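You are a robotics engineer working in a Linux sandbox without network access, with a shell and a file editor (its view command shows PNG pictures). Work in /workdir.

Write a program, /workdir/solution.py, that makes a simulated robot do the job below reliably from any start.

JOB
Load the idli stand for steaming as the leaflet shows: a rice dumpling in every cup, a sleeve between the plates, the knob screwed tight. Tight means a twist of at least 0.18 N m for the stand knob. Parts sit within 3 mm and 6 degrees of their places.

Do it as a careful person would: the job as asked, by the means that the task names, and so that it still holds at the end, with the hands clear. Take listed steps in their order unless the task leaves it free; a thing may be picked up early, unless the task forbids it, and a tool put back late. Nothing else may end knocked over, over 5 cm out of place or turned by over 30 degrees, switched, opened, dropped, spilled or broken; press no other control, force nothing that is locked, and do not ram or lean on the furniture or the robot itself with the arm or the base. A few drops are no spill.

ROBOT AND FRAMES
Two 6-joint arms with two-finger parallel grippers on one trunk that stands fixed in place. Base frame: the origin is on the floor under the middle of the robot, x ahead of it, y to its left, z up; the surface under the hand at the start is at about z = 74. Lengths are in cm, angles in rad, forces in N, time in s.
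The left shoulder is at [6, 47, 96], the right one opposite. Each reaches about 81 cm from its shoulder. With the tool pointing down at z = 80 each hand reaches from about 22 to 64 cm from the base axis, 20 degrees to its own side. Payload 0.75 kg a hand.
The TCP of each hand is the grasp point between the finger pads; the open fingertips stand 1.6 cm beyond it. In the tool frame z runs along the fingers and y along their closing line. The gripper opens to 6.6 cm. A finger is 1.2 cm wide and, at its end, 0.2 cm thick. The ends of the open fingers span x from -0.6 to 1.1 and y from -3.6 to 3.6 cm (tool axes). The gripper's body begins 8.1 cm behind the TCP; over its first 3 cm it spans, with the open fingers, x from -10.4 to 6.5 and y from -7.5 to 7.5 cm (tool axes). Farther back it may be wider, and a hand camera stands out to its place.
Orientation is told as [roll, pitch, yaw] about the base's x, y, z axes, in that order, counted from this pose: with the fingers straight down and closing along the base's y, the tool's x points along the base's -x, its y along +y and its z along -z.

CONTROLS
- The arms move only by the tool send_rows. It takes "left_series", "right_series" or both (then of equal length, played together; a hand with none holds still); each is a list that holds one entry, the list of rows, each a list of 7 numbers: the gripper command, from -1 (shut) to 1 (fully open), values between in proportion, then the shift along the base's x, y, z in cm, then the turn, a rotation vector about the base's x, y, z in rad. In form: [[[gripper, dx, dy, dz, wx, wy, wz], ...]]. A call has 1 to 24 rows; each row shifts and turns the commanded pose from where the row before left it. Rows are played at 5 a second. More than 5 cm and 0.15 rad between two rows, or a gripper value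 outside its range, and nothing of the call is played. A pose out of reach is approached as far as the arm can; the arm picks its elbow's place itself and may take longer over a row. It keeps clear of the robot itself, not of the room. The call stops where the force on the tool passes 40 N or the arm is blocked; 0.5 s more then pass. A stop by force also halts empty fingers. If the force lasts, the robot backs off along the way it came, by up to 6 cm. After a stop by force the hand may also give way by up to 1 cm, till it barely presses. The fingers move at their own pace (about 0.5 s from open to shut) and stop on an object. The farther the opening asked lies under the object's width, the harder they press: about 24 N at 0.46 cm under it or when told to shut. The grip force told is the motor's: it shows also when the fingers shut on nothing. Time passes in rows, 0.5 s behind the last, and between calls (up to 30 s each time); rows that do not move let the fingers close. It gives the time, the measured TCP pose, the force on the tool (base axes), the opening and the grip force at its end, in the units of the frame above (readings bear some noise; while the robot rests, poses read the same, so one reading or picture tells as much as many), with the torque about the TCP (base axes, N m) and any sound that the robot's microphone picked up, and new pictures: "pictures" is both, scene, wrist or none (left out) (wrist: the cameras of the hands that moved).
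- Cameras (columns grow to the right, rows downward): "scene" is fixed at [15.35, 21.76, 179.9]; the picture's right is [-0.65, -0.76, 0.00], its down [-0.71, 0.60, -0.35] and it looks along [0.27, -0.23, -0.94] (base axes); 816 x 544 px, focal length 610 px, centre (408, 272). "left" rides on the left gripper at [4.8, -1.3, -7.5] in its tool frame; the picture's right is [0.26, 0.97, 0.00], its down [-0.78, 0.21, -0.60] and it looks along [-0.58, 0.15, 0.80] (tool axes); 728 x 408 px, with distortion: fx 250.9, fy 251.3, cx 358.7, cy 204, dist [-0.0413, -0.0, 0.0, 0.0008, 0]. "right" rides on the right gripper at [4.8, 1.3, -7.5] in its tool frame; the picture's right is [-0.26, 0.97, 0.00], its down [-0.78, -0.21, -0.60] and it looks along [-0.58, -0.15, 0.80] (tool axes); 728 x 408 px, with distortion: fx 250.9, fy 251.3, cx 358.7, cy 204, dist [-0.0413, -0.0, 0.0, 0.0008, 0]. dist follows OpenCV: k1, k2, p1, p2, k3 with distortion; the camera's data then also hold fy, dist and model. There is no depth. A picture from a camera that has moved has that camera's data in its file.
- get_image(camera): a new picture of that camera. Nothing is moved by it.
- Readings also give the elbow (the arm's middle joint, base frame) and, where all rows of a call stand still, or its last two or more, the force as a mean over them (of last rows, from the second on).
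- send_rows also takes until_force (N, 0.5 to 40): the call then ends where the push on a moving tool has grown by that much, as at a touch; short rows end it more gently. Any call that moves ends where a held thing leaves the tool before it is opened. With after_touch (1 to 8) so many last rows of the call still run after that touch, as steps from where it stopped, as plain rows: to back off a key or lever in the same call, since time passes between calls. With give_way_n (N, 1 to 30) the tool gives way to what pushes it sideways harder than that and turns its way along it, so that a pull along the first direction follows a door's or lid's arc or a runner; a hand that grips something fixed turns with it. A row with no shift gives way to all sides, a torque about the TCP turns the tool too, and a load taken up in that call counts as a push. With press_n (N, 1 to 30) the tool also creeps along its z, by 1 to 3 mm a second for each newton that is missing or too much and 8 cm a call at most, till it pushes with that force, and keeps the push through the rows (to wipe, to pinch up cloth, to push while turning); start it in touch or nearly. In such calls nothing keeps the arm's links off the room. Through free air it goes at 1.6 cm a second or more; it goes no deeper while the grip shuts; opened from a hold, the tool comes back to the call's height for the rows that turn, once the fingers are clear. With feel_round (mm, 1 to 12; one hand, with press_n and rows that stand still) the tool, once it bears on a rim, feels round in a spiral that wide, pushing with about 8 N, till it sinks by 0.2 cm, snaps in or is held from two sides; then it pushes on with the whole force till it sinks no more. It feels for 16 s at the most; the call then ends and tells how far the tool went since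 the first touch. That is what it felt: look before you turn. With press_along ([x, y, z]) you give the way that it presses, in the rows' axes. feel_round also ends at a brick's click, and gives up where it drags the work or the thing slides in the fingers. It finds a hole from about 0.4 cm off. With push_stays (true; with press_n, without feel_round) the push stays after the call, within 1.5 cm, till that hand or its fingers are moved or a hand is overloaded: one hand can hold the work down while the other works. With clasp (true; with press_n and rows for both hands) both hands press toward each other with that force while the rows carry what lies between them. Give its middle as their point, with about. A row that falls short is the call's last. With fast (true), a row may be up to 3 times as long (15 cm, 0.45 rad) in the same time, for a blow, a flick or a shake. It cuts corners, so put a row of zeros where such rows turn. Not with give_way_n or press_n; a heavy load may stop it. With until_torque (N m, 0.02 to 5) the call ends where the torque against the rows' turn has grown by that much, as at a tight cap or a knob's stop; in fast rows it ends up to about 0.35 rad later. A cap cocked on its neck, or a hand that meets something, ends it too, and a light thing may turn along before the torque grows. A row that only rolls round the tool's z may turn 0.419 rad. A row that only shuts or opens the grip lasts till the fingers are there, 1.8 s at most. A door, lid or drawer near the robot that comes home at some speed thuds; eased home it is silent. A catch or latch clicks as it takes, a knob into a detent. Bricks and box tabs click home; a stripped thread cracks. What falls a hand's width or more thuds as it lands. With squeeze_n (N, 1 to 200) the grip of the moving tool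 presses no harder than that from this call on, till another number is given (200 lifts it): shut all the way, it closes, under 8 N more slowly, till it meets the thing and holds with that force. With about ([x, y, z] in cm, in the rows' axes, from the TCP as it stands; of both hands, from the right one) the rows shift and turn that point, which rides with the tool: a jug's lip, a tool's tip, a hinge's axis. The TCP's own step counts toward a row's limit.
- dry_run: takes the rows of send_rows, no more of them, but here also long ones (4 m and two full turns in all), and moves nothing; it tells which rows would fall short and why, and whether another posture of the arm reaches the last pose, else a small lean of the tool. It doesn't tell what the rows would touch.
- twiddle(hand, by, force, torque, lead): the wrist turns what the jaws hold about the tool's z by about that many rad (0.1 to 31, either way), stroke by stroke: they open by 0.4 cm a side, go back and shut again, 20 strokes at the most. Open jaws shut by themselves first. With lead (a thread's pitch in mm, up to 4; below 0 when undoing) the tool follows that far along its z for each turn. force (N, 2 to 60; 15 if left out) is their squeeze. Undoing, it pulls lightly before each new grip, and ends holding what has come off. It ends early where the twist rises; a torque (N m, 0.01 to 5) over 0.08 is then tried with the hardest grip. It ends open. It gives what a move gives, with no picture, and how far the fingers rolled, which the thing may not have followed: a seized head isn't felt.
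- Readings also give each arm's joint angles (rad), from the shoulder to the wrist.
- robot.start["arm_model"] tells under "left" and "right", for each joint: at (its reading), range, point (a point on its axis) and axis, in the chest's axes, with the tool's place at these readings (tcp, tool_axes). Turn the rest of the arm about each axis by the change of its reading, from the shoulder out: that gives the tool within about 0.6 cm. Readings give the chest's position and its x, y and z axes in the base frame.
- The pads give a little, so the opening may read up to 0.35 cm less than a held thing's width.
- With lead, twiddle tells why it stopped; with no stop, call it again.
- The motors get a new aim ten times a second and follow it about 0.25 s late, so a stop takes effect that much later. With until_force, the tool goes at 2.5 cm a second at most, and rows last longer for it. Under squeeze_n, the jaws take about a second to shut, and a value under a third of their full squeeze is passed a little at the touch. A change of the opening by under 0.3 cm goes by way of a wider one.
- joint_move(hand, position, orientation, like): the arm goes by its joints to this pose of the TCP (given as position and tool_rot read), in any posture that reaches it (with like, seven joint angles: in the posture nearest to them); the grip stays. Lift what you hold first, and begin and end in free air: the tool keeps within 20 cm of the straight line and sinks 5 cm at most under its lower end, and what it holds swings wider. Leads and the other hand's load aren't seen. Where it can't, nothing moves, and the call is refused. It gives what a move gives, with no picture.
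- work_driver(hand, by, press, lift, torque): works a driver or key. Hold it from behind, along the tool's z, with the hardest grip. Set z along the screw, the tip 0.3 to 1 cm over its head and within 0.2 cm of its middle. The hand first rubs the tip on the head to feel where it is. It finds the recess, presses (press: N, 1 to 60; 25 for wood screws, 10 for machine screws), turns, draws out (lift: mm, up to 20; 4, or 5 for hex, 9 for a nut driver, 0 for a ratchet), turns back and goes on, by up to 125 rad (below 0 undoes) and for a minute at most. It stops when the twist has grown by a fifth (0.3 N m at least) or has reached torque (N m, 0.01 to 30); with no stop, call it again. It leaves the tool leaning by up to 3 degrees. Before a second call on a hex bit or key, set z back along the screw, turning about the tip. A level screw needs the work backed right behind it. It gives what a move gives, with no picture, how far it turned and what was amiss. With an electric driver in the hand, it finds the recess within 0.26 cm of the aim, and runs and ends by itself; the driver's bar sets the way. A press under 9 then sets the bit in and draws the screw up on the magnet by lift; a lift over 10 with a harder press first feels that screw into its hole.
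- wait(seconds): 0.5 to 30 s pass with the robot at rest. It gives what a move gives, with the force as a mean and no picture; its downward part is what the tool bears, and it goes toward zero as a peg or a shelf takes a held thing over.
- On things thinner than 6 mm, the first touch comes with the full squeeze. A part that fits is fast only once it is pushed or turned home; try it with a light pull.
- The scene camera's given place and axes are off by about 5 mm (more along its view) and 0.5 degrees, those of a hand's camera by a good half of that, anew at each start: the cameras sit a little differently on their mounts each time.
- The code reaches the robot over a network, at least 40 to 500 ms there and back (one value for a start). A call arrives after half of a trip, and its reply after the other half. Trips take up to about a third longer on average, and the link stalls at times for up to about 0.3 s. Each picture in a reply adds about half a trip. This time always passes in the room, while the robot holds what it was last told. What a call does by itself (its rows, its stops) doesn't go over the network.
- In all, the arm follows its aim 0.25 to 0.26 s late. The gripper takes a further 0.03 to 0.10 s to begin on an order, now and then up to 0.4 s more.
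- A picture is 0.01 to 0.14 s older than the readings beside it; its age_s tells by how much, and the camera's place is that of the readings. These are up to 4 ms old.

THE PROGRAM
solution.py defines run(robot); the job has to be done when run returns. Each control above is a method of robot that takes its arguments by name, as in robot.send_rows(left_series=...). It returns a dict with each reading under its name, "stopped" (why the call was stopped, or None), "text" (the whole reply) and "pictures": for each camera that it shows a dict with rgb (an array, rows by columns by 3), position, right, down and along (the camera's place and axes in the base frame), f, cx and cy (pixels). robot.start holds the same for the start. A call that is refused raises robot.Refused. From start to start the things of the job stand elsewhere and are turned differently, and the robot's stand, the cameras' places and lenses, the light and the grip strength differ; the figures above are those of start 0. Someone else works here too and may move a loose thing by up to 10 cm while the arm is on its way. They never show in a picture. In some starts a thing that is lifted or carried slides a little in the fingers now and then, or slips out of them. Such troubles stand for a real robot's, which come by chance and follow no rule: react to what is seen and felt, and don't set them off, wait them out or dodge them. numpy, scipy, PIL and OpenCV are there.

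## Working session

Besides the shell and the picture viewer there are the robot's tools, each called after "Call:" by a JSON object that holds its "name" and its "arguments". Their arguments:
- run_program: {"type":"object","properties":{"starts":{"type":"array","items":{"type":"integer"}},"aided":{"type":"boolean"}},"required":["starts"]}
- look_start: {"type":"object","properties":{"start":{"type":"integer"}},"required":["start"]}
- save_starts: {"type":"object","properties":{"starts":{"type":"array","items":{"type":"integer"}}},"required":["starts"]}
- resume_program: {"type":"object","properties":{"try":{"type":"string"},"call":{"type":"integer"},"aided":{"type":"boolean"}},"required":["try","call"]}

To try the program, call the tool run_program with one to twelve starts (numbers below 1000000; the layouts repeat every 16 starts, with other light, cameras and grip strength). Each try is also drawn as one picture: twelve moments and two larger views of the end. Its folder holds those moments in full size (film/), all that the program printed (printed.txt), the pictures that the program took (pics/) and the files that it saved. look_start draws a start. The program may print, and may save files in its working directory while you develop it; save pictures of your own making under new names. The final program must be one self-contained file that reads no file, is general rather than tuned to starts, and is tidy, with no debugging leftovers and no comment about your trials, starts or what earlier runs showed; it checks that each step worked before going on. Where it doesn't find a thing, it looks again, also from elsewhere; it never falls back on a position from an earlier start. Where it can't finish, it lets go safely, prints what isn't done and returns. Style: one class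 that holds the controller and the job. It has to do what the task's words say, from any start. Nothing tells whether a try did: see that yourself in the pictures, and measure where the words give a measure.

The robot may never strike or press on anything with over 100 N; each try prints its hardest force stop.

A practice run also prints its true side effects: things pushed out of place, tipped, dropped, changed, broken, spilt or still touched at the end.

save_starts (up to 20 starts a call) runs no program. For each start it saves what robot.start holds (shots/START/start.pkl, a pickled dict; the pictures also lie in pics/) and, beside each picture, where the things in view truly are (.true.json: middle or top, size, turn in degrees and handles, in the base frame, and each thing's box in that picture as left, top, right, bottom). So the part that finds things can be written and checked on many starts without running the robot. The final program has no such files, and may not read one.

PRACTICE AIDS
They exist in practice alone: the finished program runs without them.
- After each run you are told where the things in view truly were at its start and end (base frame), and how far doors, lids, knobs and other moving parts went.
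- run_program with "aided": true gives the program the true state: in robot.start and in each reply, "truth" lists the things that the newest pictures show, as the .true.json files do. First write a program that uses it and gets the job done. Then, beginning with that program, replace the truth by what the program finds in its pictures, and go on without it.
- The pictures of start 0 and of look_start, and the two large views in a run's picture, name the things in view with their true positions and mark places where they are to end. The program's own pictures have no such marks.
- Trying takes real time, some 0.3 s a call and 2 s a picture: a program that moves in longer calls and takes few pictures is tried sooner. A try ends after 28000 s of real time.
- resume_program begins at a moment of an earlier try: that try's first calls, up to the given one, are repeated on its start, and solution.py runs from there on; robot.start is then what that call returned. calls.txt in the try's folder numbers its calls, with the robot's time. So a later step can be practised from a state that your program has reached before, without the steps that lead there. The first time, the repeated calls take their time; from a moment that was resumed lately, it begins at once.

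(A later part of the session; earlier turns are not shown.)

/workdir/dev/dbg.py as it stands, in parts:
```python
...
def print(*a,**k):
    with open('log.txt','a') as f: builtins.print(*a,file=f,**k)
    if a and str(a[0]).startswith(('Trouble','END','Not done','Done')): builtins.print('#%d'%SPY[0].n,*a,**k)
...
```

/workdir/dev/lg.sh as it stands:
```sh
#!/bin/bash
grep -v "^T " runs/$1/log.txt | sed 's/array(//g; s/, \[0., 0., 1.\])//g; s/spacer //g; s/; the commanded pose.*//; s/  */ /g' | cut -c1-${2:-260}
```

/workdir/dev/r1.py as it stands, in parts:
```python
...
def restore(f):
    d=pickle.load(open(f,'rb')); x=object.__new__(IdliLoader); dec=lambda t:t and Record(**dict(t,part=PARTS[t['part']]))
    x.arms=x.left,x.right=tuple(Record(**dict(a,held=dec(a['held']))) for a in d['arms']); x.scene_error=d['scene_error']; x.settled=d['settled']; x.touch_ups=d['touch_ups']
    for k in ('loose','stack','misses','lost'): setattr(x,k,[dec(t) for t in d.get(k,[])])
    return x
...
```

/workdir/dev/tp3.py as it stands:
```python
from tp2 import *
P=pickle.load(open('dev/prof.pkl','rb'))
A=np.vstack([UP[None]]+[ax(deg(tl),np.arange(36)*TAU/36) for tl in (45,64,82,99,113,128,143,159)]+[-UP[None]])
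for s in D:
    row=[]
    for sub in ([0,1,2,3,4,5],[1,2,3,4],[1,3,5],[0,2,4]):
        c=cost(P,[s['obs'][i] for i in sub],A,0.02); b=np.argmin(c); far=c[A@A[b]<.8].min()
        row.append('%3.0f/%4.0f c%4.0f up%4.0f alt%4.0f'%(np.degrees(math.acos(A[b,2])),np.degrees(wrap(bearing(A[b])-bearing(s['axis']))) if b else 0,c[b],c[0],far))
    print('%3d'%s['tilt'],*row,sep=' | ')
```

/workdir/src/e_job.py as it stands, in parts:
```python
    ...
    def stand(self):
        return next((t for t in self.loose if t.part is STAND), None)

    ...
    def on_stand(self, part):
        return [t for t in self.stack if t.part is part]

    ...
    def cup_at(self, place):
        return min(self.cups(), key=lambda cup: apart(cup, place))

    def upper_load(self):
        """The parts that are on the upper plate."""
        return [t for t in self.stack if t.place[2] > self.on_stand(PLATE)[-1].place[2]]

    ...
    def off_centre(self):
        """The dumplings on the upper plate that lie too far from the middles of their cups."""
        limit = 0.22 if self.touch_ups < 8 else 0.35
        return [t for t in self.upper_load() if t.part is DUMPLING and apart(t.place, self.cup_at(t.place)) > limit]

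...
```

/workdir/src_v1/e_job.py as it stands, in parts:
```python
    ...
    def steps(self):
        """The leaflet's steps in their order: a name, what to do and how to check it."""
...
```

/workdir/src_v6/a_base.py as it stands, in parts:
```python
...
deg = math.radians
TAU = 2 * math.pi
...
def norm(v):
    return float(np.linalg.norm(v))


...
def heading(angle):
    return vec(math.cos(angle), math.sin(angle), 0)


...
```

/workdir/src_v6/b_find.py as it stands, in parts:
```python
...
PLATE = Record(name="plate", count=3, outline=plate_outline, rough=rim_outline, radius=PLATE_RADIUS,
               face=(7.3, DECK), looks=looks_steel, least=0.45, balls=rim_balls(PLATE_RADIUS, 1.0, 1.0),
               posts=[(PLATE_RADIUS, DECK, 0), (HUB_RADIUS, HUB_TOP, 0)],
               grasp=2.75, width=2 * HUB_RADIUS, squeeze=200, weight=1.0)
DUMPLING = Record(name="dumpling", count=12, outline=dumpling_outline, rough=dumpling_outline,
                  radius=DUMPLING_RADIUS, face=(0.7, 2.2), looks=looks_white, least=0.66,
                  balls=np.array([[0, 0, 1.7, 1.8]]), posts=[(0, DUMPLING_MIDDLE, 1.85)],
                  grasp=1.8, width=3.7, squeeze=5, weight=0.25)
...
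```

```bash
cd /workdir && time python3 dev/tp3.py
```

```text
  0 |   0/   0 c 145 up 145 alt 241 |   0/   0 c 100 up 100 alt 157 |   0/   0 c  62 up  62 alt 101 |   0/   0 c  83 up  83 alt 132
 44 |  45/  -0 c 150 up 382 alt 286 |  45/  -0 c 100 up 254 alt 224 |  45/  -0 c  71 up 189 alt 131 |  45/  -0 c  80 up 193 alt 145
 99 |  99/  -1 c 188 up 401 alt 338 |  99/  -1 c 144 up 308 alt 231 |  99/  -1 c  94 up 215 alt 173 |  99/  -1 c  94 up 186 alt 156
 44 |  45/   7 c 146 up 444 alt 284 |  45/   7 c  84 up 278 alt 195 |  45/  -3 c  73 up 240 alt 142 |  45/   7 c  57 up 204 alt 131
 99 |  99/   2 c 234 up 426 alt 318 |  99/   2 c 113 up 268 alt 187 |  99/   2 c  78 up 243 alt 130 |  99/  12 c 152 up 183 alt 163
139 | 143/  -3 c 219 up 394 alt 283 | 143/  -3 c 152 up 241 alt 182 | 128/  -3 c 142 up 219 alt 161 | 143/ -13 c  76 up 175 alt 122
  0 |   0/   0 c 141 up 141 alt 217 |   0/   0 c 100 up 100 alt 144 |   0/   0 c  62 up  62 alt  85 |   0/   0 c  79 up  79 alt 122
150 | 159/ -30 c 210 up 318 alt 276 | 143/ -20 c 123 up 210 alt 155 | 143/ -20 c  99 up 158 alt 125 | 159/ -40 c 100 up 159 alt 144
  0 |   0/   0 c 114 up 114 alt 234 |   0/   0 c  77 up  77 alt 155 |   0/   0 c  57 up  57 alt 105 |   0/   0 c  58 up  58 alt 120
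 64 |  64/   7 c 187 up 434 alt 278 |  64/   7 c  86 up 265 alt 157 |  64/   7 c  73 up 216 alt 120 |  64/   7 c 114 up 218 alt 136
 99 |  99/   7 c 180 up 410 alt 239 |  99/   7 c 131 up 234 alt 155 |  99/   7 c  80 up 234 alt 111 |  99/   7 c 100 up 176 alt 116
 44 |  45/  -3 c  92 up 369 alt 276 |  45/  -3 c  53 up 244 alt 193 |  45/  -3 c  49 up 188 alt 128 |  45/  -3 c  43 up 181 alt 124
 99 |  99/-154 c 117 up 454 alt 235 |  99/-154 c  83 up 329 alt 157 |  99/-154 c  61 up 231 alt 123 |  99/-154 c  56 up 223 alt 107
 66 |  64/-143 c 134 up 443 alt 270 |  64/-143 c  48 up 251 alt 140 |  64/-143 c  97 up 228 alt 140 |  64/-143 c  36 up 214 alt 101
 44 |  45/-103 c  98 up 436 alt 274 |  45/-103 c  55 up 278 alt 194 |  45/-103 c  58 up 227 alt 133 |  45/-103 c  40 up 209 alt 131
 44 |  45/ -14 c 135 up 384 alt 300 |  45/ -14 c  88 up 267 alt 160 |  45/ -14 c  67 up 177 alt 135 |  45/ -14 c  68 up 206 alt 139
 99 |  99/   2 c 109 up 394 alt 249 |  99/   2 c  54 up 214 alt 137 |  99/   2 c  70 up 207 alt 121 |  99/   2 c  39 up 187 alt 111
  0 |   0/   0 c 111 up 111 alt 253 |   0/   0 c  79 up  79 alt 167 |   0/   0 c  58 up  58 alt 120 |   0/   0 c  53 up  53 alt 113
 44 |  45/  -3 c 124 up 367 alt 305 |  45/  -3 c  85 up 226 alt 176 |  45/  -3 c  64 up 181 alt 145 |  45/  -3 c  60 up 186 alt 143
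 99 |  99/   3 c 132 up 401 alt 292 |  99/   3 c  87 up 227 alt 172 |  99/   3 c  61 up 183 alt 129 |  99/   3 c  71 up 218 alt 148
 44 |  45/   5 c 113 up 376 alt 289 |  45/   5 c  74 up 241 alt 147 |  45/   5 c  61 up 187 alt 144 |  45/   5 c  52 up 189 alt 125
 99 |  99/  -0 c  98 up 384 alt 248 |  99/  -0 c  64 up 215 alt 135 |  99/  -0 c  63 up 203 alt 123 |  99/  -0 c  36 up 181 alt 106
180 | 180/  69 c 114 up 329 alt 323 | 180/  69 c  81 up 218 alt 201 | 180/  69 c  54 up 163 alt 140 | 180/  69 c  60 up 166 alt 145
  0 |   0/   0 c  95 up  95 alt 233 |   0/   0 c  69 up  69 alt 162 |   0/   0 c  56 up  56 alt 107 |   0/   0 c  39 up  39 alt 103
 44 |  45/   8 c  90 up 418 alt 268 |  45/   8 c  54 up 283 alt 192 |  45/   8 c  60 up 218 alt 136 |  45/   8 c  30 up 199 alt 128
 99 |  99/   8 c 147 up 442 alt 255 |  99/   8 c 117 up 330 alt 190 |  99/   8 c  65 up 217 alt 120 |  99/   8 c  82 up 225 alt 116
  0 |   0/   0 c 101 up 101 alt 207 |   0/   0 c  71 up  71 alt 135 |   0/   0 c  59 up  59 alt  91 |   0/   0 c  43 up  43 alt  91
 45 |  45/   2 c 104 up 424 alt 251 |  45/   2 c  70 up 275 alt 180 |  45/   2 c  67 up 228 alt 124 |  45/   2 c  36 up 196 alt 113
 99 |  99/  -4 c 198 up 425 alt 327 |  99/  -4 c  96 up 245 alt 172 |  99/  -4 c  63 up 194 alt 128 |  99/  -4 c 135 up 231 alt 189
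  0 |   0/   0 c 104 up 104 alt 227 |   0/   0 c  74 up  74 alt 155 |   0/   0 c  59 up  59 alt 102 |   0/   0 c  45 up  45 alt  96
 44 |  45/   3 c  98 up 438 alt 260 |  45/   3 c  56 up 281 alt 184 |  45/  -7 c  53 up 221 alt 130 |  45/   3 c  40 up 216 alt 131
 99 |  99/   3 c 180 up 462 alt 263 |  99/   3 c 140 up 340 alt 198 |  99/   3 c  69 up 223 alt 112 |  99/   3 c 111 up 239 alt 146
 44 |  45/   7 c  92 up 428 alt 256 |  45/   7 c  57 up 277 alt 177 |  45/   7 c  49 up 214 alt 123 |  45/   7 c  44 up 214 alt 115
 99 |  99/   2 c 192 up 473 alt 281 |  99/   2 c 141 up 339 alt 202 |  99/   2 c  84 up 207 alt 121 |  99/   2 c 107 up 266 alt 146
 99 |  99/ 167 c 142 up 387 alt 284 |  99/ 167 c 113 up 276 alt 206 |  99/ 167 c  63 up 190 alt 114 |  99/ 167 c  78 up 197 alt 141
real	0m2.381s
user	0m2.217s
sys	0m0.364s
```

```bash
cd /workdir && dev/lg.sh 027_start57 250 | sed -n '/== .*add_knob/,$p' | grep -E "==|roll|SHIFT.*87\)|DMOVE" | sed "s/'M'//; s/\['work.*\[//" | cut -c1-175 | head -90
```

```text
== #466 t=816 add_knob
 roll #500 2.68 [30.92 -2.44 92.08] M 0.04 F [-0.7, 0.5, 2.6] 0.04 [] [(30.9, -2.6, 82.2, -88.0, 0)]
== #503 t=878 tighten
 roll #514 0.43 [30.75 -2.6 92.52] M 0.07 F [2.5, 4.4, 8.4] 0.07 [] [(30.9, -2.6, 82.2, -88.0, 0)]
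 roll #515 0.88 [30.7 -2.56 92.51] M 0.02 F [4.0, 4.8, 8.4] 0.02 [] [(30.9, -2.7, 82.2, -88.0, 0)]
 SHIFT #516 ('idli plate', 77) (30.9, -2.6, 62.0) -> (30.8, -2.8, 62.0) ['attempt', 'tighten', 'roll']
 roll #516 1.33 [30.68 -2.53 92.53] M 0.03 F [3.8, 5.0, 7.3] 0.03 [] [(30.9, -2.7, 82.2, -89.0, 0)]
 SHIFT #517 ('idli stand', 82) (30.9, -2.6, -88.0) -> (30.8, -2.8, -89.0) ['attempt', 'tighten', 'roll']
 DMOVE #517 2 [ 0.07 -0.11] -> [-0.09 -0.04] ['attempt', 'tighten', 'roll']
 roll #517 1.78 [30.7 -2.51 92.52] M 0.01 F [1.9, 4.4, 5.3] 0.01 [] [(30.8, -2.8, 82.2, -89.0, 0)]
 SHIFT #518 ('idli plate', 82) (30.9, -2.6, 107.0) -> (30.8, -2.9, 107.0) ['attempt', 'tighten', 'roll']
 SHIFT #518 ('idli plate', 87) (30.9, -2.6, 62.0) -> (30.8, -2.9, 61.0) ['attempt', 'tighten', 'roll']
 roll #518 2.23 [30.73 -2.52 92.51] M 0.02 F [3.8, 6.9, 7.4] 0.02 [] [(30.8, -2.9, 82.2, -89.0, 0)]
 SHIFT #519 ('idli plate', 77) (30.8, -2.8, 62.0) -> (30.7, -3.0, 62.0) ['attempt', 'tighten', 'roll']
 roll #519 2.68 [30.8 -2.58 92.49] M 0.03 F [1.7, 6.4, 10.0] 0.03 [] [(30.8, -2.9, 82.2, -88.0, 0)]
 roll #522 -2.69 [30.68 -2.56 92.51] M -0.03 F [1.0, 1.4, 0.4] -0.03 [] [(30.8, -2.9, 82.2, -88.0, 0)]
 roll #526 -2.26 [30.89 -2.68 92.68] M 0.06 F [2.1, -1.2, 6.1] 0.06 [] [(30.7, -2.9, 82.2, -88.0, 0)]
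 roll #527 -1.81 [30.86 -2.72 92.64] M 0.02 F [0.6, -1.0, 9.7] 0.02 [] [(30.7, -2.9, 82.2, -88.0, 0)]
 roll #528 -1.35 [30.84 -2.75 92.62] M 0.08 F [0.5, -0.4, 8.7] 0.08 [] [(30.7, -2.9, 82.2, -88.0, 0)]
 roll #529 -0.91 [30.82 -2.77 92.6 ] M 0.0 F [0.6, 0.3, 11.5] 0.0 [] [(30.7, -2.9, 82.2, -88.0, 0)]
 roll #530 -0.45 [30.77 -2.79 92.61] M 0.04 F [0.7, -1.5, 9.3] 0.04 [] [(30.7, -2.9, 82.2, -88.0, 0)]
 roll #531 -0.01 [30.72 -2.78 92.6 ] M 0.02 F [-0.2, -1.2, 5.6] 0.02 [] [(30.7, -2.9, 82.2, -88.0, 0)]
 roll #532 0.45 [30.71 -2.76 92.56] M 0.05 F [0.7, -1.4, 6.4] 0.05 [] [(30.7, -2.9, 82.2, -88.0, 0)]
 roll #533 0.89 [30.69 -2.73 92.55] M 0.07 F [1.0, 0.6, 6.9] 0.07 [] [(30.7, -2.9, 82.2, -88.0, 0)]
 roll #534 1.35 [30.69 -2.69 92.56] M 0.06 F [-0.1, -2.0, 5.1] 0.06 [] [(30.7, -2.9, 82.2, -88.0, 0)]
 roll #535 1.79 [30.71 -2.66 92.54] M 0.07 F [0.9, 0.8, 4.5] 0.07 [] [(30.7, -2.9, 82.2, -88.0, 0)]
 roll #536 2.24 [30.75 -2.64 92.49] M 0.03 F [1.4, 1.7, 6.5] 0.03 [] [(30.7, -2.9, 82.2, -88.0, 0)]
 roll #537 2.69 [30.77 -2.65 92.48] M 0.04 F [3.1, 5.1, 7.6] 0.04 [] [(30.7, -2.9, 82.2, -88.0, 0)]
 roll #540 -2.69 [30.6 -2.67 92.58] M -0.01 F [-0.4, -2.6, 0.0] -0.01 [] [(30.7, -2.9, 82.2, -88.0, 0)]
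 roll #544 -2.25 [30.65 -2.74 92.61] M 0.03 F [2.6, 3.6, 7.1] 0.03 [] [(30.7, -2.9, 82.2, -89.0, 0)]
 roll #545 -1.80 [30.64 -2.67 92.59] M 0.06 F [3.0, 4.2, 8.5] 0.06 [] [(30.7, -2.9, 82.2, -89.0, 0)]
 roll #546 -1.35 [30.66 -2.64 92.57] M 0.04 F [4.6, 6.0, 8.6] 0.04 [] [(30.7, -2.9, 82.2, -89.0, 0)]
 SHIFT #547 ('idli stand', 82) (30.8, -2.8, -89.0) -> (30.7, -3.0, -89.0) ['attempt', 'tighten', 'roll']
 roll #547 -0.90 [30.69 -2.65 92.57] M 0.05 F [3.6, 4.6, 5.4] 0.05 [] [(30.7, -3.0, 82.2, -89.0, 0)]
 roll #548 -0.45 [30.72 -2.69 92.55] M -0.01 F [4.2, 5.0, 6.0] -0.01 [] [(30.7, -3.0, 82.2, -89.0, 0)]
 SHIFT #549 ('idli plate', 82) (30.8, -2.9, 107.0) -> (30.7, -3.1, 106.0) ['attempt', 'tighten', 'roll']
 SHIFT #549 ('idli plate', 87) (30.8, -2.9, 61.0) -> (30.7, -3.1, 60.0) ['attempt', 'tighten', 'roll']
 roll #549 -0.00 [30.78 -2.76 92.53] M 0.03 F [3.8, 2.2, 7.0] 0.03 [] [(30.7, -3.1, 82.2, -89.0, 0)]
 SHIFT #550 ('idli plate', 77) (30.7, -3.0, 62.0) -> (30.6, -3.2, 61.0) ['attempt', 'tighten', 'roll']
 roll #550 0.45 [30.78 -2.86 92.5 ] M 0.05 F [2.4, 1.6, 6.3] 0.05 [] [(30.7, -3.1, 82.2, -90.0, 0)]
 roll #551 0.90 [30.8 -2.91 92.47] M 0.04 F [2.8, 1.0, 2.9] 0.04 [] [(30.7, -3.1, 82.2, -90.0, 0)]
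 roll #552 1.35 [30.81 -2.96 92.44] M 0.05 F [1.9, -1.2, 4.0] 0.05 [] [(30.7, -3.1, 82.2, -90.0, 0)]
 roll #553 1.80 [30.79 -3.01 92.43] M 0.03 F [1.0, -2.3, 3.5] 0.03 [] [(30.7, -3.1, 82.2, -90.0, 0)]
 roll #554 2.25 [30.75 -3.03 92.41] M 0.09 F [1.8, -1.1, 12.1] 0.09 [] [(30.7, -3.1, 82.2, -90.0, 0)]
 roll #555 2.70 [30.7 -3.05 92.4 ] M 0.04 F [0.1, -1.7, 10.0] 0.04 [] [(30.6, -3.1, 82.2, -90.0, 0)]
 roll #558 -2.69 [30.51 -3.12 92.42] M 0.02 F [-1.7, -2.8, -0.8] 0.02 [] [(30.6, -3.1, 82.2, -90.0, 0)]
 SHIFT #562 ('idli stand', 82) (30.7, -3.0, -89.0) -> (30.6, -3.2, -91.0) ['attempt', 'tighten', 'roll']
 DMOVE #562 2 [-0.09 -0.04] -> [ 0.04 -0.12] ['attempt', 'tighten', 'roll']
 roll #562 -2.25 [30.4 -3.05 92.45] M 0.05 F [4.7, 5.7, 7.6] 0.05 [] [(30.6, -3.2, 82.2, -91.0, 0)]
 SHIFT #563 ('idli plate', 82) (30.7, -3.1, 106.0) -> (30.6, -3.3, 105.0) ['attempt', 'tighten', 'roll']
 SHIFT #563 ('idli plate', 87) (30.7, -3.1, 60.0) -> (30.6, -3.3, 59.0) ['attempt', 'tighten', 'roll']
 roll #563 -1.80 [30.43 -2.97 92.42] M 0.02 F [3.1, 5.1, 11.6] 0.02 [] [(30.6, -3.2, 82.2, -91.0, 0)]
 SHIFT #564 ('idli plate', 77) (30.6, -3.2, 61.0) -> (30.6, -3.4, 59.0) ['attempt', 'tighten', 'roll']
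 roll #564 -1.35 [30.44 -2.98 92.4 ] M 0.05 F [3.2, 7.7, 12.6] 0.05 [] [(30.6, -3.3, 82.2, -91.0, 0)]
 SHIFT #565 ('idli stand', 82) (30.6, -3.2, -91.0) -> (30.6, -3.5, -92.0) ['attempt', 'tighten', 'roll']
 SHIFT #565 ('idli plate', 82) (30.6, -3.3, 105.0) -> (30.6, -3.5, 104.0) ['attempt', 'tighten', 'roll']
 SHIFT #565 ('idli plate', 87) (30.6, -3.3, 59.0) -> (30.6, -3.5, 58.0) ['attempt', 'tighten', 'roll']
 roll #565 -0.90 [30.5 -3.02 92.4 ] M 0.06 F [4.3, 8.3, 8.8] 0.06 [] [(30.6, -3.5, 82.2, -92.0, 0)]
 SHIFT #566 ('idli plate', 77) (30.6, -3.4, 59.0) -> (30.5, -3.6, 58.0) ['attempt', 'tighten', 'roll']
 DMOVE #566 1 [-0.02 -0.1 ] -> [ 0.11 -0.01] ['attempt', 'tighten', 'roll']
 roll #566 -0.45 [30.61 -3.08 92.39] M 0.06 F [3.5, 3.4, 5.4] 0.06 [] [(30.5, -3.5, 82.2, -92.0, 0)]
 SHIFT #567 ('idli plate', 82) (30.6, -3.5, 104.0) -> (30.5, -3.6, 102.0) ['attempt', 'tighten', 'roll']
 SHIFT #567 ('idli plate', 87) (30.6, -3.5, 58.0) -> (30.5, -3.7, 57.0) ['attempt', 'tighten', 'roll']
 DMOVE #567 2 [ 0.04 -0.12] -> [0.01 0.03] ['attempt', 'tighten', 'roll']
 roll #567 -0.00 [30.71 -3.21 92.35] M 0.09 F [4.5, 3.1, 4.6] 0.09 [] [(30.5, -3.6, 82.2, -93.0, 0)]
 SHIFT #568 ('idli stand', 82) (30.6, -3.5, -92.0) -> (30.4, -3.8, -94.0) ['attempt', 'tighten', 'roll']
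 SHIFT #568 ('idli plate', 77) (30.5, -3.6, 58.0) -> (30.4, -3.8, 56.0) ['attempt', 'tighten', 'roll']
 SHIFT #568 ('idli plate', 87) (30.5, -3.7, 57.0) -> (30.4, -3.8, 55.0) ['attempt', 'tighten', 'roll']
 roll #568 0.46 [30.74 -3.41 92.31] M 0.03 F [4.1, -1.9, 4.8] 0.03 [] [(30.4, -3.8, 82.2, -94.0, 0)]
 SHIFT #569 ('idli plate', 82) (30.5, -3.6, 102.0) -> (30.4, -3.8, 101.0) ['attempt', 'tighten', 'roll']
 roll #569 0.90 [30.74 -3.46 92.29] M 0.05 F [2.6, -2.8, 7.4] 0.05 [] [(30.4, -3.8, 82.2, -95.0, 0)]
 SHIFT #570 ('idli plate', 88) (31.0, -2.6, 62.0) -> (30.4, -3.7, 55.0) ['attempt', 'tighten', 'roll']
 roll #570 1.35 [30.69 -3.51 92.28] M 0.06 F [0.0, -4.4, 6.2] 0.06 [] [(30.3, -3.7, 82.2, -95.0, 1)]
 SHIFT #571 ('idli stand', 82) (30.4, -3.8, -94.0) -> (30.3, -3.7, -96.0) ['attempt', 'tighten', 'roll']
 roll #571 1.80 [30.63 -3.54 92.28] M 0.06 F [-0.3, -5.8, 10.6] 0.06 [] [(30.3, -3.7, 82.3, -96.0, 1)]
 SHIFT #572 ('idli stand', 82) (30.3, -3.7, -96.0) -> (30.2, -3.5, -98.0) ['attempt', 'tighten', 'roll']
 SHIFT #572 ('idli plate', 78) (30.3, -3.8, 55.0) -> (30.1, -3.6, 52.0) ['attempt', 'tighten', 'roll']
 SHIFT #572 ('idli plate', 82) (30.4, -3.8, 101.0) -> (30.2, -3.5, 97.0) ['attempt', 'tighten', 'roll']
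 SHIFT #572 ('idli plate', 88) (30.4, -3.7, 55.0) -> (30.2, -3.5, 52.0) ['attempt', 'tighten', 'roll']
 roll #572 2.25 [30.43 -3.48 92.28] M 0.07 F [-2.5, -3.7, 13.6] 0.07 [] [(30.2, -3.5, 82.3, -98.0, 1)]
 roll #573 2.70 [30.18 -3.48 92.26] M 0.04 F [-2.7, -5.5, 12.5] 0.04 [] [(30.1, -3.5, 82.2, -99.0, 1)]
 SHIFT #574 ('idli plate', 87) (30.4, -3.8, 55.0) -> (30.1, -3.5, 51.0) ['tighten', 'regrip', 'press']
 roll #576 -2.69 [30.07 -3.43 92.32] M 0.0 F [0.9, 2.1, 0.4] 0.0 [] [(30.0, -3.5, 82.2, -99.0, 0)]
 DMOVE #578 1 [ 0.11 -0.01] -> [ 0.05 -0.18] ['tighten', 'regrip', 'grip']
 roll #580 -2.25 [29.79 -3.46 91.98] M 0.07 F [4.3, 5.3, 7.1] 0.07 [] [(30.0, -3.6, 82.2, -100.0, 0)]
 SHIFT #581 ('idli plate', 87) (30.1, -3.5, 51.0) -> (30.0, -3.7, 50.0) ['attempt', 'tighten', 'roll']
 roll #581 -1.80 [29.79 -3.41 91.95] M 0.06 F [2.8, 4.8, 5.4] 0.06 [] [(30.0, -3.7, 82.2, -100.0, 0)]
 SHIFT #582 ('idli stand', 82) (30.0, -3.6, -99.0) -> (29.9, -3.9, -100.0) ['attempt', 'tighten', 'roll']
 SHIFT #582 ('idli plate', 77) (30.0, -3.6, 52.0) -> (29.9, -3.9, 50.0) ['attempt', 'tighten', 'roll']
 SHIFT #582 ('idli plate', 82) (30.0, -3.6, 96.0) -> (29.9, -3.9, 95.0) ['attempt', 'tighten', 'roll']
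```

```bash
cd /workdir && cat > dev/cen3.py <<'E'
import sys; sys.path.insert(0,'/workdir/dev')
from r1 import *
import re
def offs(T,z):
    P=[t for t in T if t[0]=='plate' and abs(t[3]-z)<.5]; out=[]
    if not P: return out
    p=P[0]
    for d in T:
        if d[0]=='dumpl' and abs(d[3]-p[3]-.3)<.6:
            rel=np.array(d[1:3])-p[1:3]; cs=[4.5*heading(a)[:2] for a in np.radians(p[4]-45+90*np.arange(4))]
            c=min(cs,key=lambda c:norm(rel-c)); out.append((c,rel-c))
    return out
E=[]
for run in sorted(glob.glob('runs/%s_*'%sys.argv[1])):
    T=None; steps=[]
    for l in open(run+'/log.txt'):
        if l.startswith('T ['): T=eval(l[2:])
        m=re.match(r'== #(\d+) t=\d+ (\w+)',l)
        if m: steps.append((int(m[1]),m[2],T))
    for i,(n,name,T) in enumerate(steps):
        if name not in ('centre_dumpling','add_sleeve','add_knob','end') or not T: continue
        x=restore(f'{run}/state_{n}.pkl'); pl=x.on_stand(PLATE)[-1]; tr_=offs(T,pl.place[2]+1.6)
        def est(x): return [(x.cup_at(t.place)[:2]-x.stand.place[:2],(t.place-x.cup_at(t.place))[:2]) for t in x.upper_load() if t.part is DUMPLING]
        pick=lambda L,c:next((e for k,e in L if norm(k-c)<2),None)
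        for c,e in est(x):
            if pick(tr_,c) is not None: E.append((*c,*e,*pick(tr_,c),len(x.on_stand(PLATE))))
        if name=='centre_dumpling' and i+1<len(steps):
            d=x.off_centre()[0]; c=x.cup_at(d.place)[:2]-x.stand.place[:2]; y=restore(f'{run}/state_{steps[i+1][0]}.pkl')
            print(run[-2:],n,'lvl',len(x.on_stand(PLATE)),'knob' if x.tight else '    ','cup',c.round(0),'est',pick(est(x),c).round(2),'true',pick(tr_,c),'-> est',pick(est(y),c),'true',pick(offs(steps[i+1][2],pl.place[2]+1.6),c))
E=np.array(E)
for lvl in (1,2,3):
  for k in range(4):
    S=E[(E[:,6]==lvl)&(np.round((np.arctan2(E[:,1],E[:,0])-deg(15+45*(lvl==2)))/(TAU/4))%4==k)]
    if len(S): print(lvl,S[0,:2].round(0),len(S),'est-true mean',(S[:,2:4]-S[:,4:6]).mean(0),'sd',(S[:,2:4]-S[:,4:6]).std(0),'true mean',S[:,4:6].mean(0))
E
python3 dev/cen3.py 027 | grep -v "^48 2[0-9]"
```

```text
Traceback (most recent call last):
  File "/workdir/dev/cen3.py", line 29, in <module>
    print(run[-2:],n,'lvl',len(x.on_stand(PLATE)),'knob' if x.tight else '    ','cup',c.round(0),'est',pick(est(x),c).round(2),'true',pick(tr_,c),'-> est',pick(est(y),c),'true',pick(offs(steps[i+1][2],pl.place[2]+1.6),c))
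                                                            ^^^^^^^
AttributeError: 'IdliLoader' object has no attribute 'tight'. Did you mean: 'right'?
```

```bash
cd /workdir && sed -i "s/x.touch_ups=d\['touch_ups'\]/x.touch_ups=d['touch_ups']; x.tight=d['tight']/" dev/r1.py && python3 dev/cen3.py 027 | grep -v "^48 2[0-9]"
```

```text
48 194 lvl 1      cup [-1.  4.] est [ 0.13 -0.2 ] true None -> est [ 0.13 -0.2 ] true None
51 299 lvl 2      cup [-4.  2.] est [0.37 0.11] true [0.31 0.06] -> est [-0.01  0.06] true [-0.06  0.03]
53 301 lvl 2      cup [-4.  2.] est [0.36 0.09] true [0.34 0.12] -> est [ 0.04 -0.04] true [0.04 0.02]
53 439 lvl 3      cup [ 1. -4.] est [0.25 0.03] true [0.16 0.03] -> est [ 0.09 -0.06] true [ 0.14 -0.05]
54 603 lvl 3 knob cup [4. 1.] est [0.25 0.21] true [-0.03 -0.04] -> est [-0.31 -0.13] true [-0.33 -0.24]
54 618 lvl 3 knob cup [4. 1.] est [-0.31 -0.13] true [-0.33 -0.24] -> est [ 0.04 -0.05] true [ 0.07 -0.14]
56 174 lvl 1      cup [4. 1.] est [0.26 0.17] true [0.15 0.14] -> est [0.04 0.16] true [-0.05  0.14]
56 192 lvl 1      cup [-4. -1.] est [0.22 0.18] true [0.15 0.16] -> est [0.04 0.07] true [-0.05 -0.04]
56 635 lvl 3 knob cup [ 0. -4.] est [0.   0.33] true [0.01 0.38] -> est [ 0.03 -0.12] true [ 0.01 -0.12]
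57 171 lvl 1      cup [-1.  4.] est [ 0.35 -0.22] true [ 0.42 -0.2 ] -> est [-0.01  0.01] true [ 0.02 -0.  ]
57 454 lvl 3      cup [4. 1.] est [0.23 0.13] true [0.2  0.08] -> est [0.02 0.05] true [-0.03  0.06]
57 635 lvl 3 knob cup [-1. -4.] est [-0.17 -0.15] true [ 0.07 -0.15] -> est [0.17 0.08] true [0.27 0.05]
58 597 lvl 3 knob cup [4. 1.] est [0.35 0.17] true [0.1  0.08] -> est [0. 0.] true [-0.3  -0.12]
59 172 lvl 1      cup [4. 1.] est [0.2  0.12] true None -> est [-0.04 -0.01] true None
60 587 lvl 3 knob cup [-1.  4.] est [-0.25  0.  ] true [-0.05  0.03] -> est [0.04 0.06] true [0.05 0.03]
61 173 lvl 1      cup [4. 1.] est [0.24 0.1 ] true [0.15 0.04] -> est [0.08 0.  ] true [ 0.05 -0.06]
61 192 lvl 1      cup [ 1. -4.] est [0.22 0.23] true None -> est [0.13 0.11] true None
63 357 lvl 2      cup [2. 4.] est [0.31 0.14] true [ 0.12 -0.04] -> est [0.21 0.16] true [-0.01  0.03]
63 372 lvl 2      cup [2. 4.] est [0.21 0.16] true [-0.01  0.03] -> est [ 0.03 -0.09] true [-0.14 -0.21]
63 678 lvl 3 knob cup [4. 1.] est [0.34 0.17] true [0.07 0.06] -> est [-0.2   0.02] true [-0.23  0.06]
1 [4. 1.] 13 est-true mean [0.08 0.03] sd [0.04 0.03] true mean [0.01 0.03]
1 [-1.  4.] 10 est-true mean [0.04 0.04] sd [0.08 0.05] true mean [ 0.07 -0.03]
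1 [-4. -1.] 20 est-true mean [ 0.   -0.01] sd [0.06 0.05] true mean [0.05 0.04]
1 [ 1. -4.] 17 est-true mean [ 0.   -0.03] sd [0.04 0.04] true mean [ 0.06 -0.01]
2 [2. 4.] 13 est-true mean [0.08 0.05] sd [0.07 0.06] true mean [0.04 0.02]
2 [-4.  2.] 16 est-true mean [ 0.04 -0.  ] sd [0.04 0.05] true mean [0.05 0.02]
2 [-2. -4.] 16 est-true mean [ 0.02 -0.02] sd [0.04 0.04] true mean [0.02 0.03]
2 [ 4. -2.] 16 est-true mean [ 0.11 -0.02] sd [0.13 0.07] true mean [-0.01  0.05]
3 [4. 1.] 35 est-true mean [ 0.08 -0.  ] sd [0.1  0.09] true mean [-0.01  0.04]
3 [-1.  4.] 35 est-true mean [0.02 0.02] sd [0.06 0.07] true mean [0.04 0.  ]
3 [-4. -1.] 35 est-true mean [-0.01  0.  ] sd [0.05 0.05] true mean [0.02 0.04]
3 [ 1. -4.] 35 est-true mean [ 0.   -0.03] sd [0.07 0.04] true mean [0.06 0.02]
```

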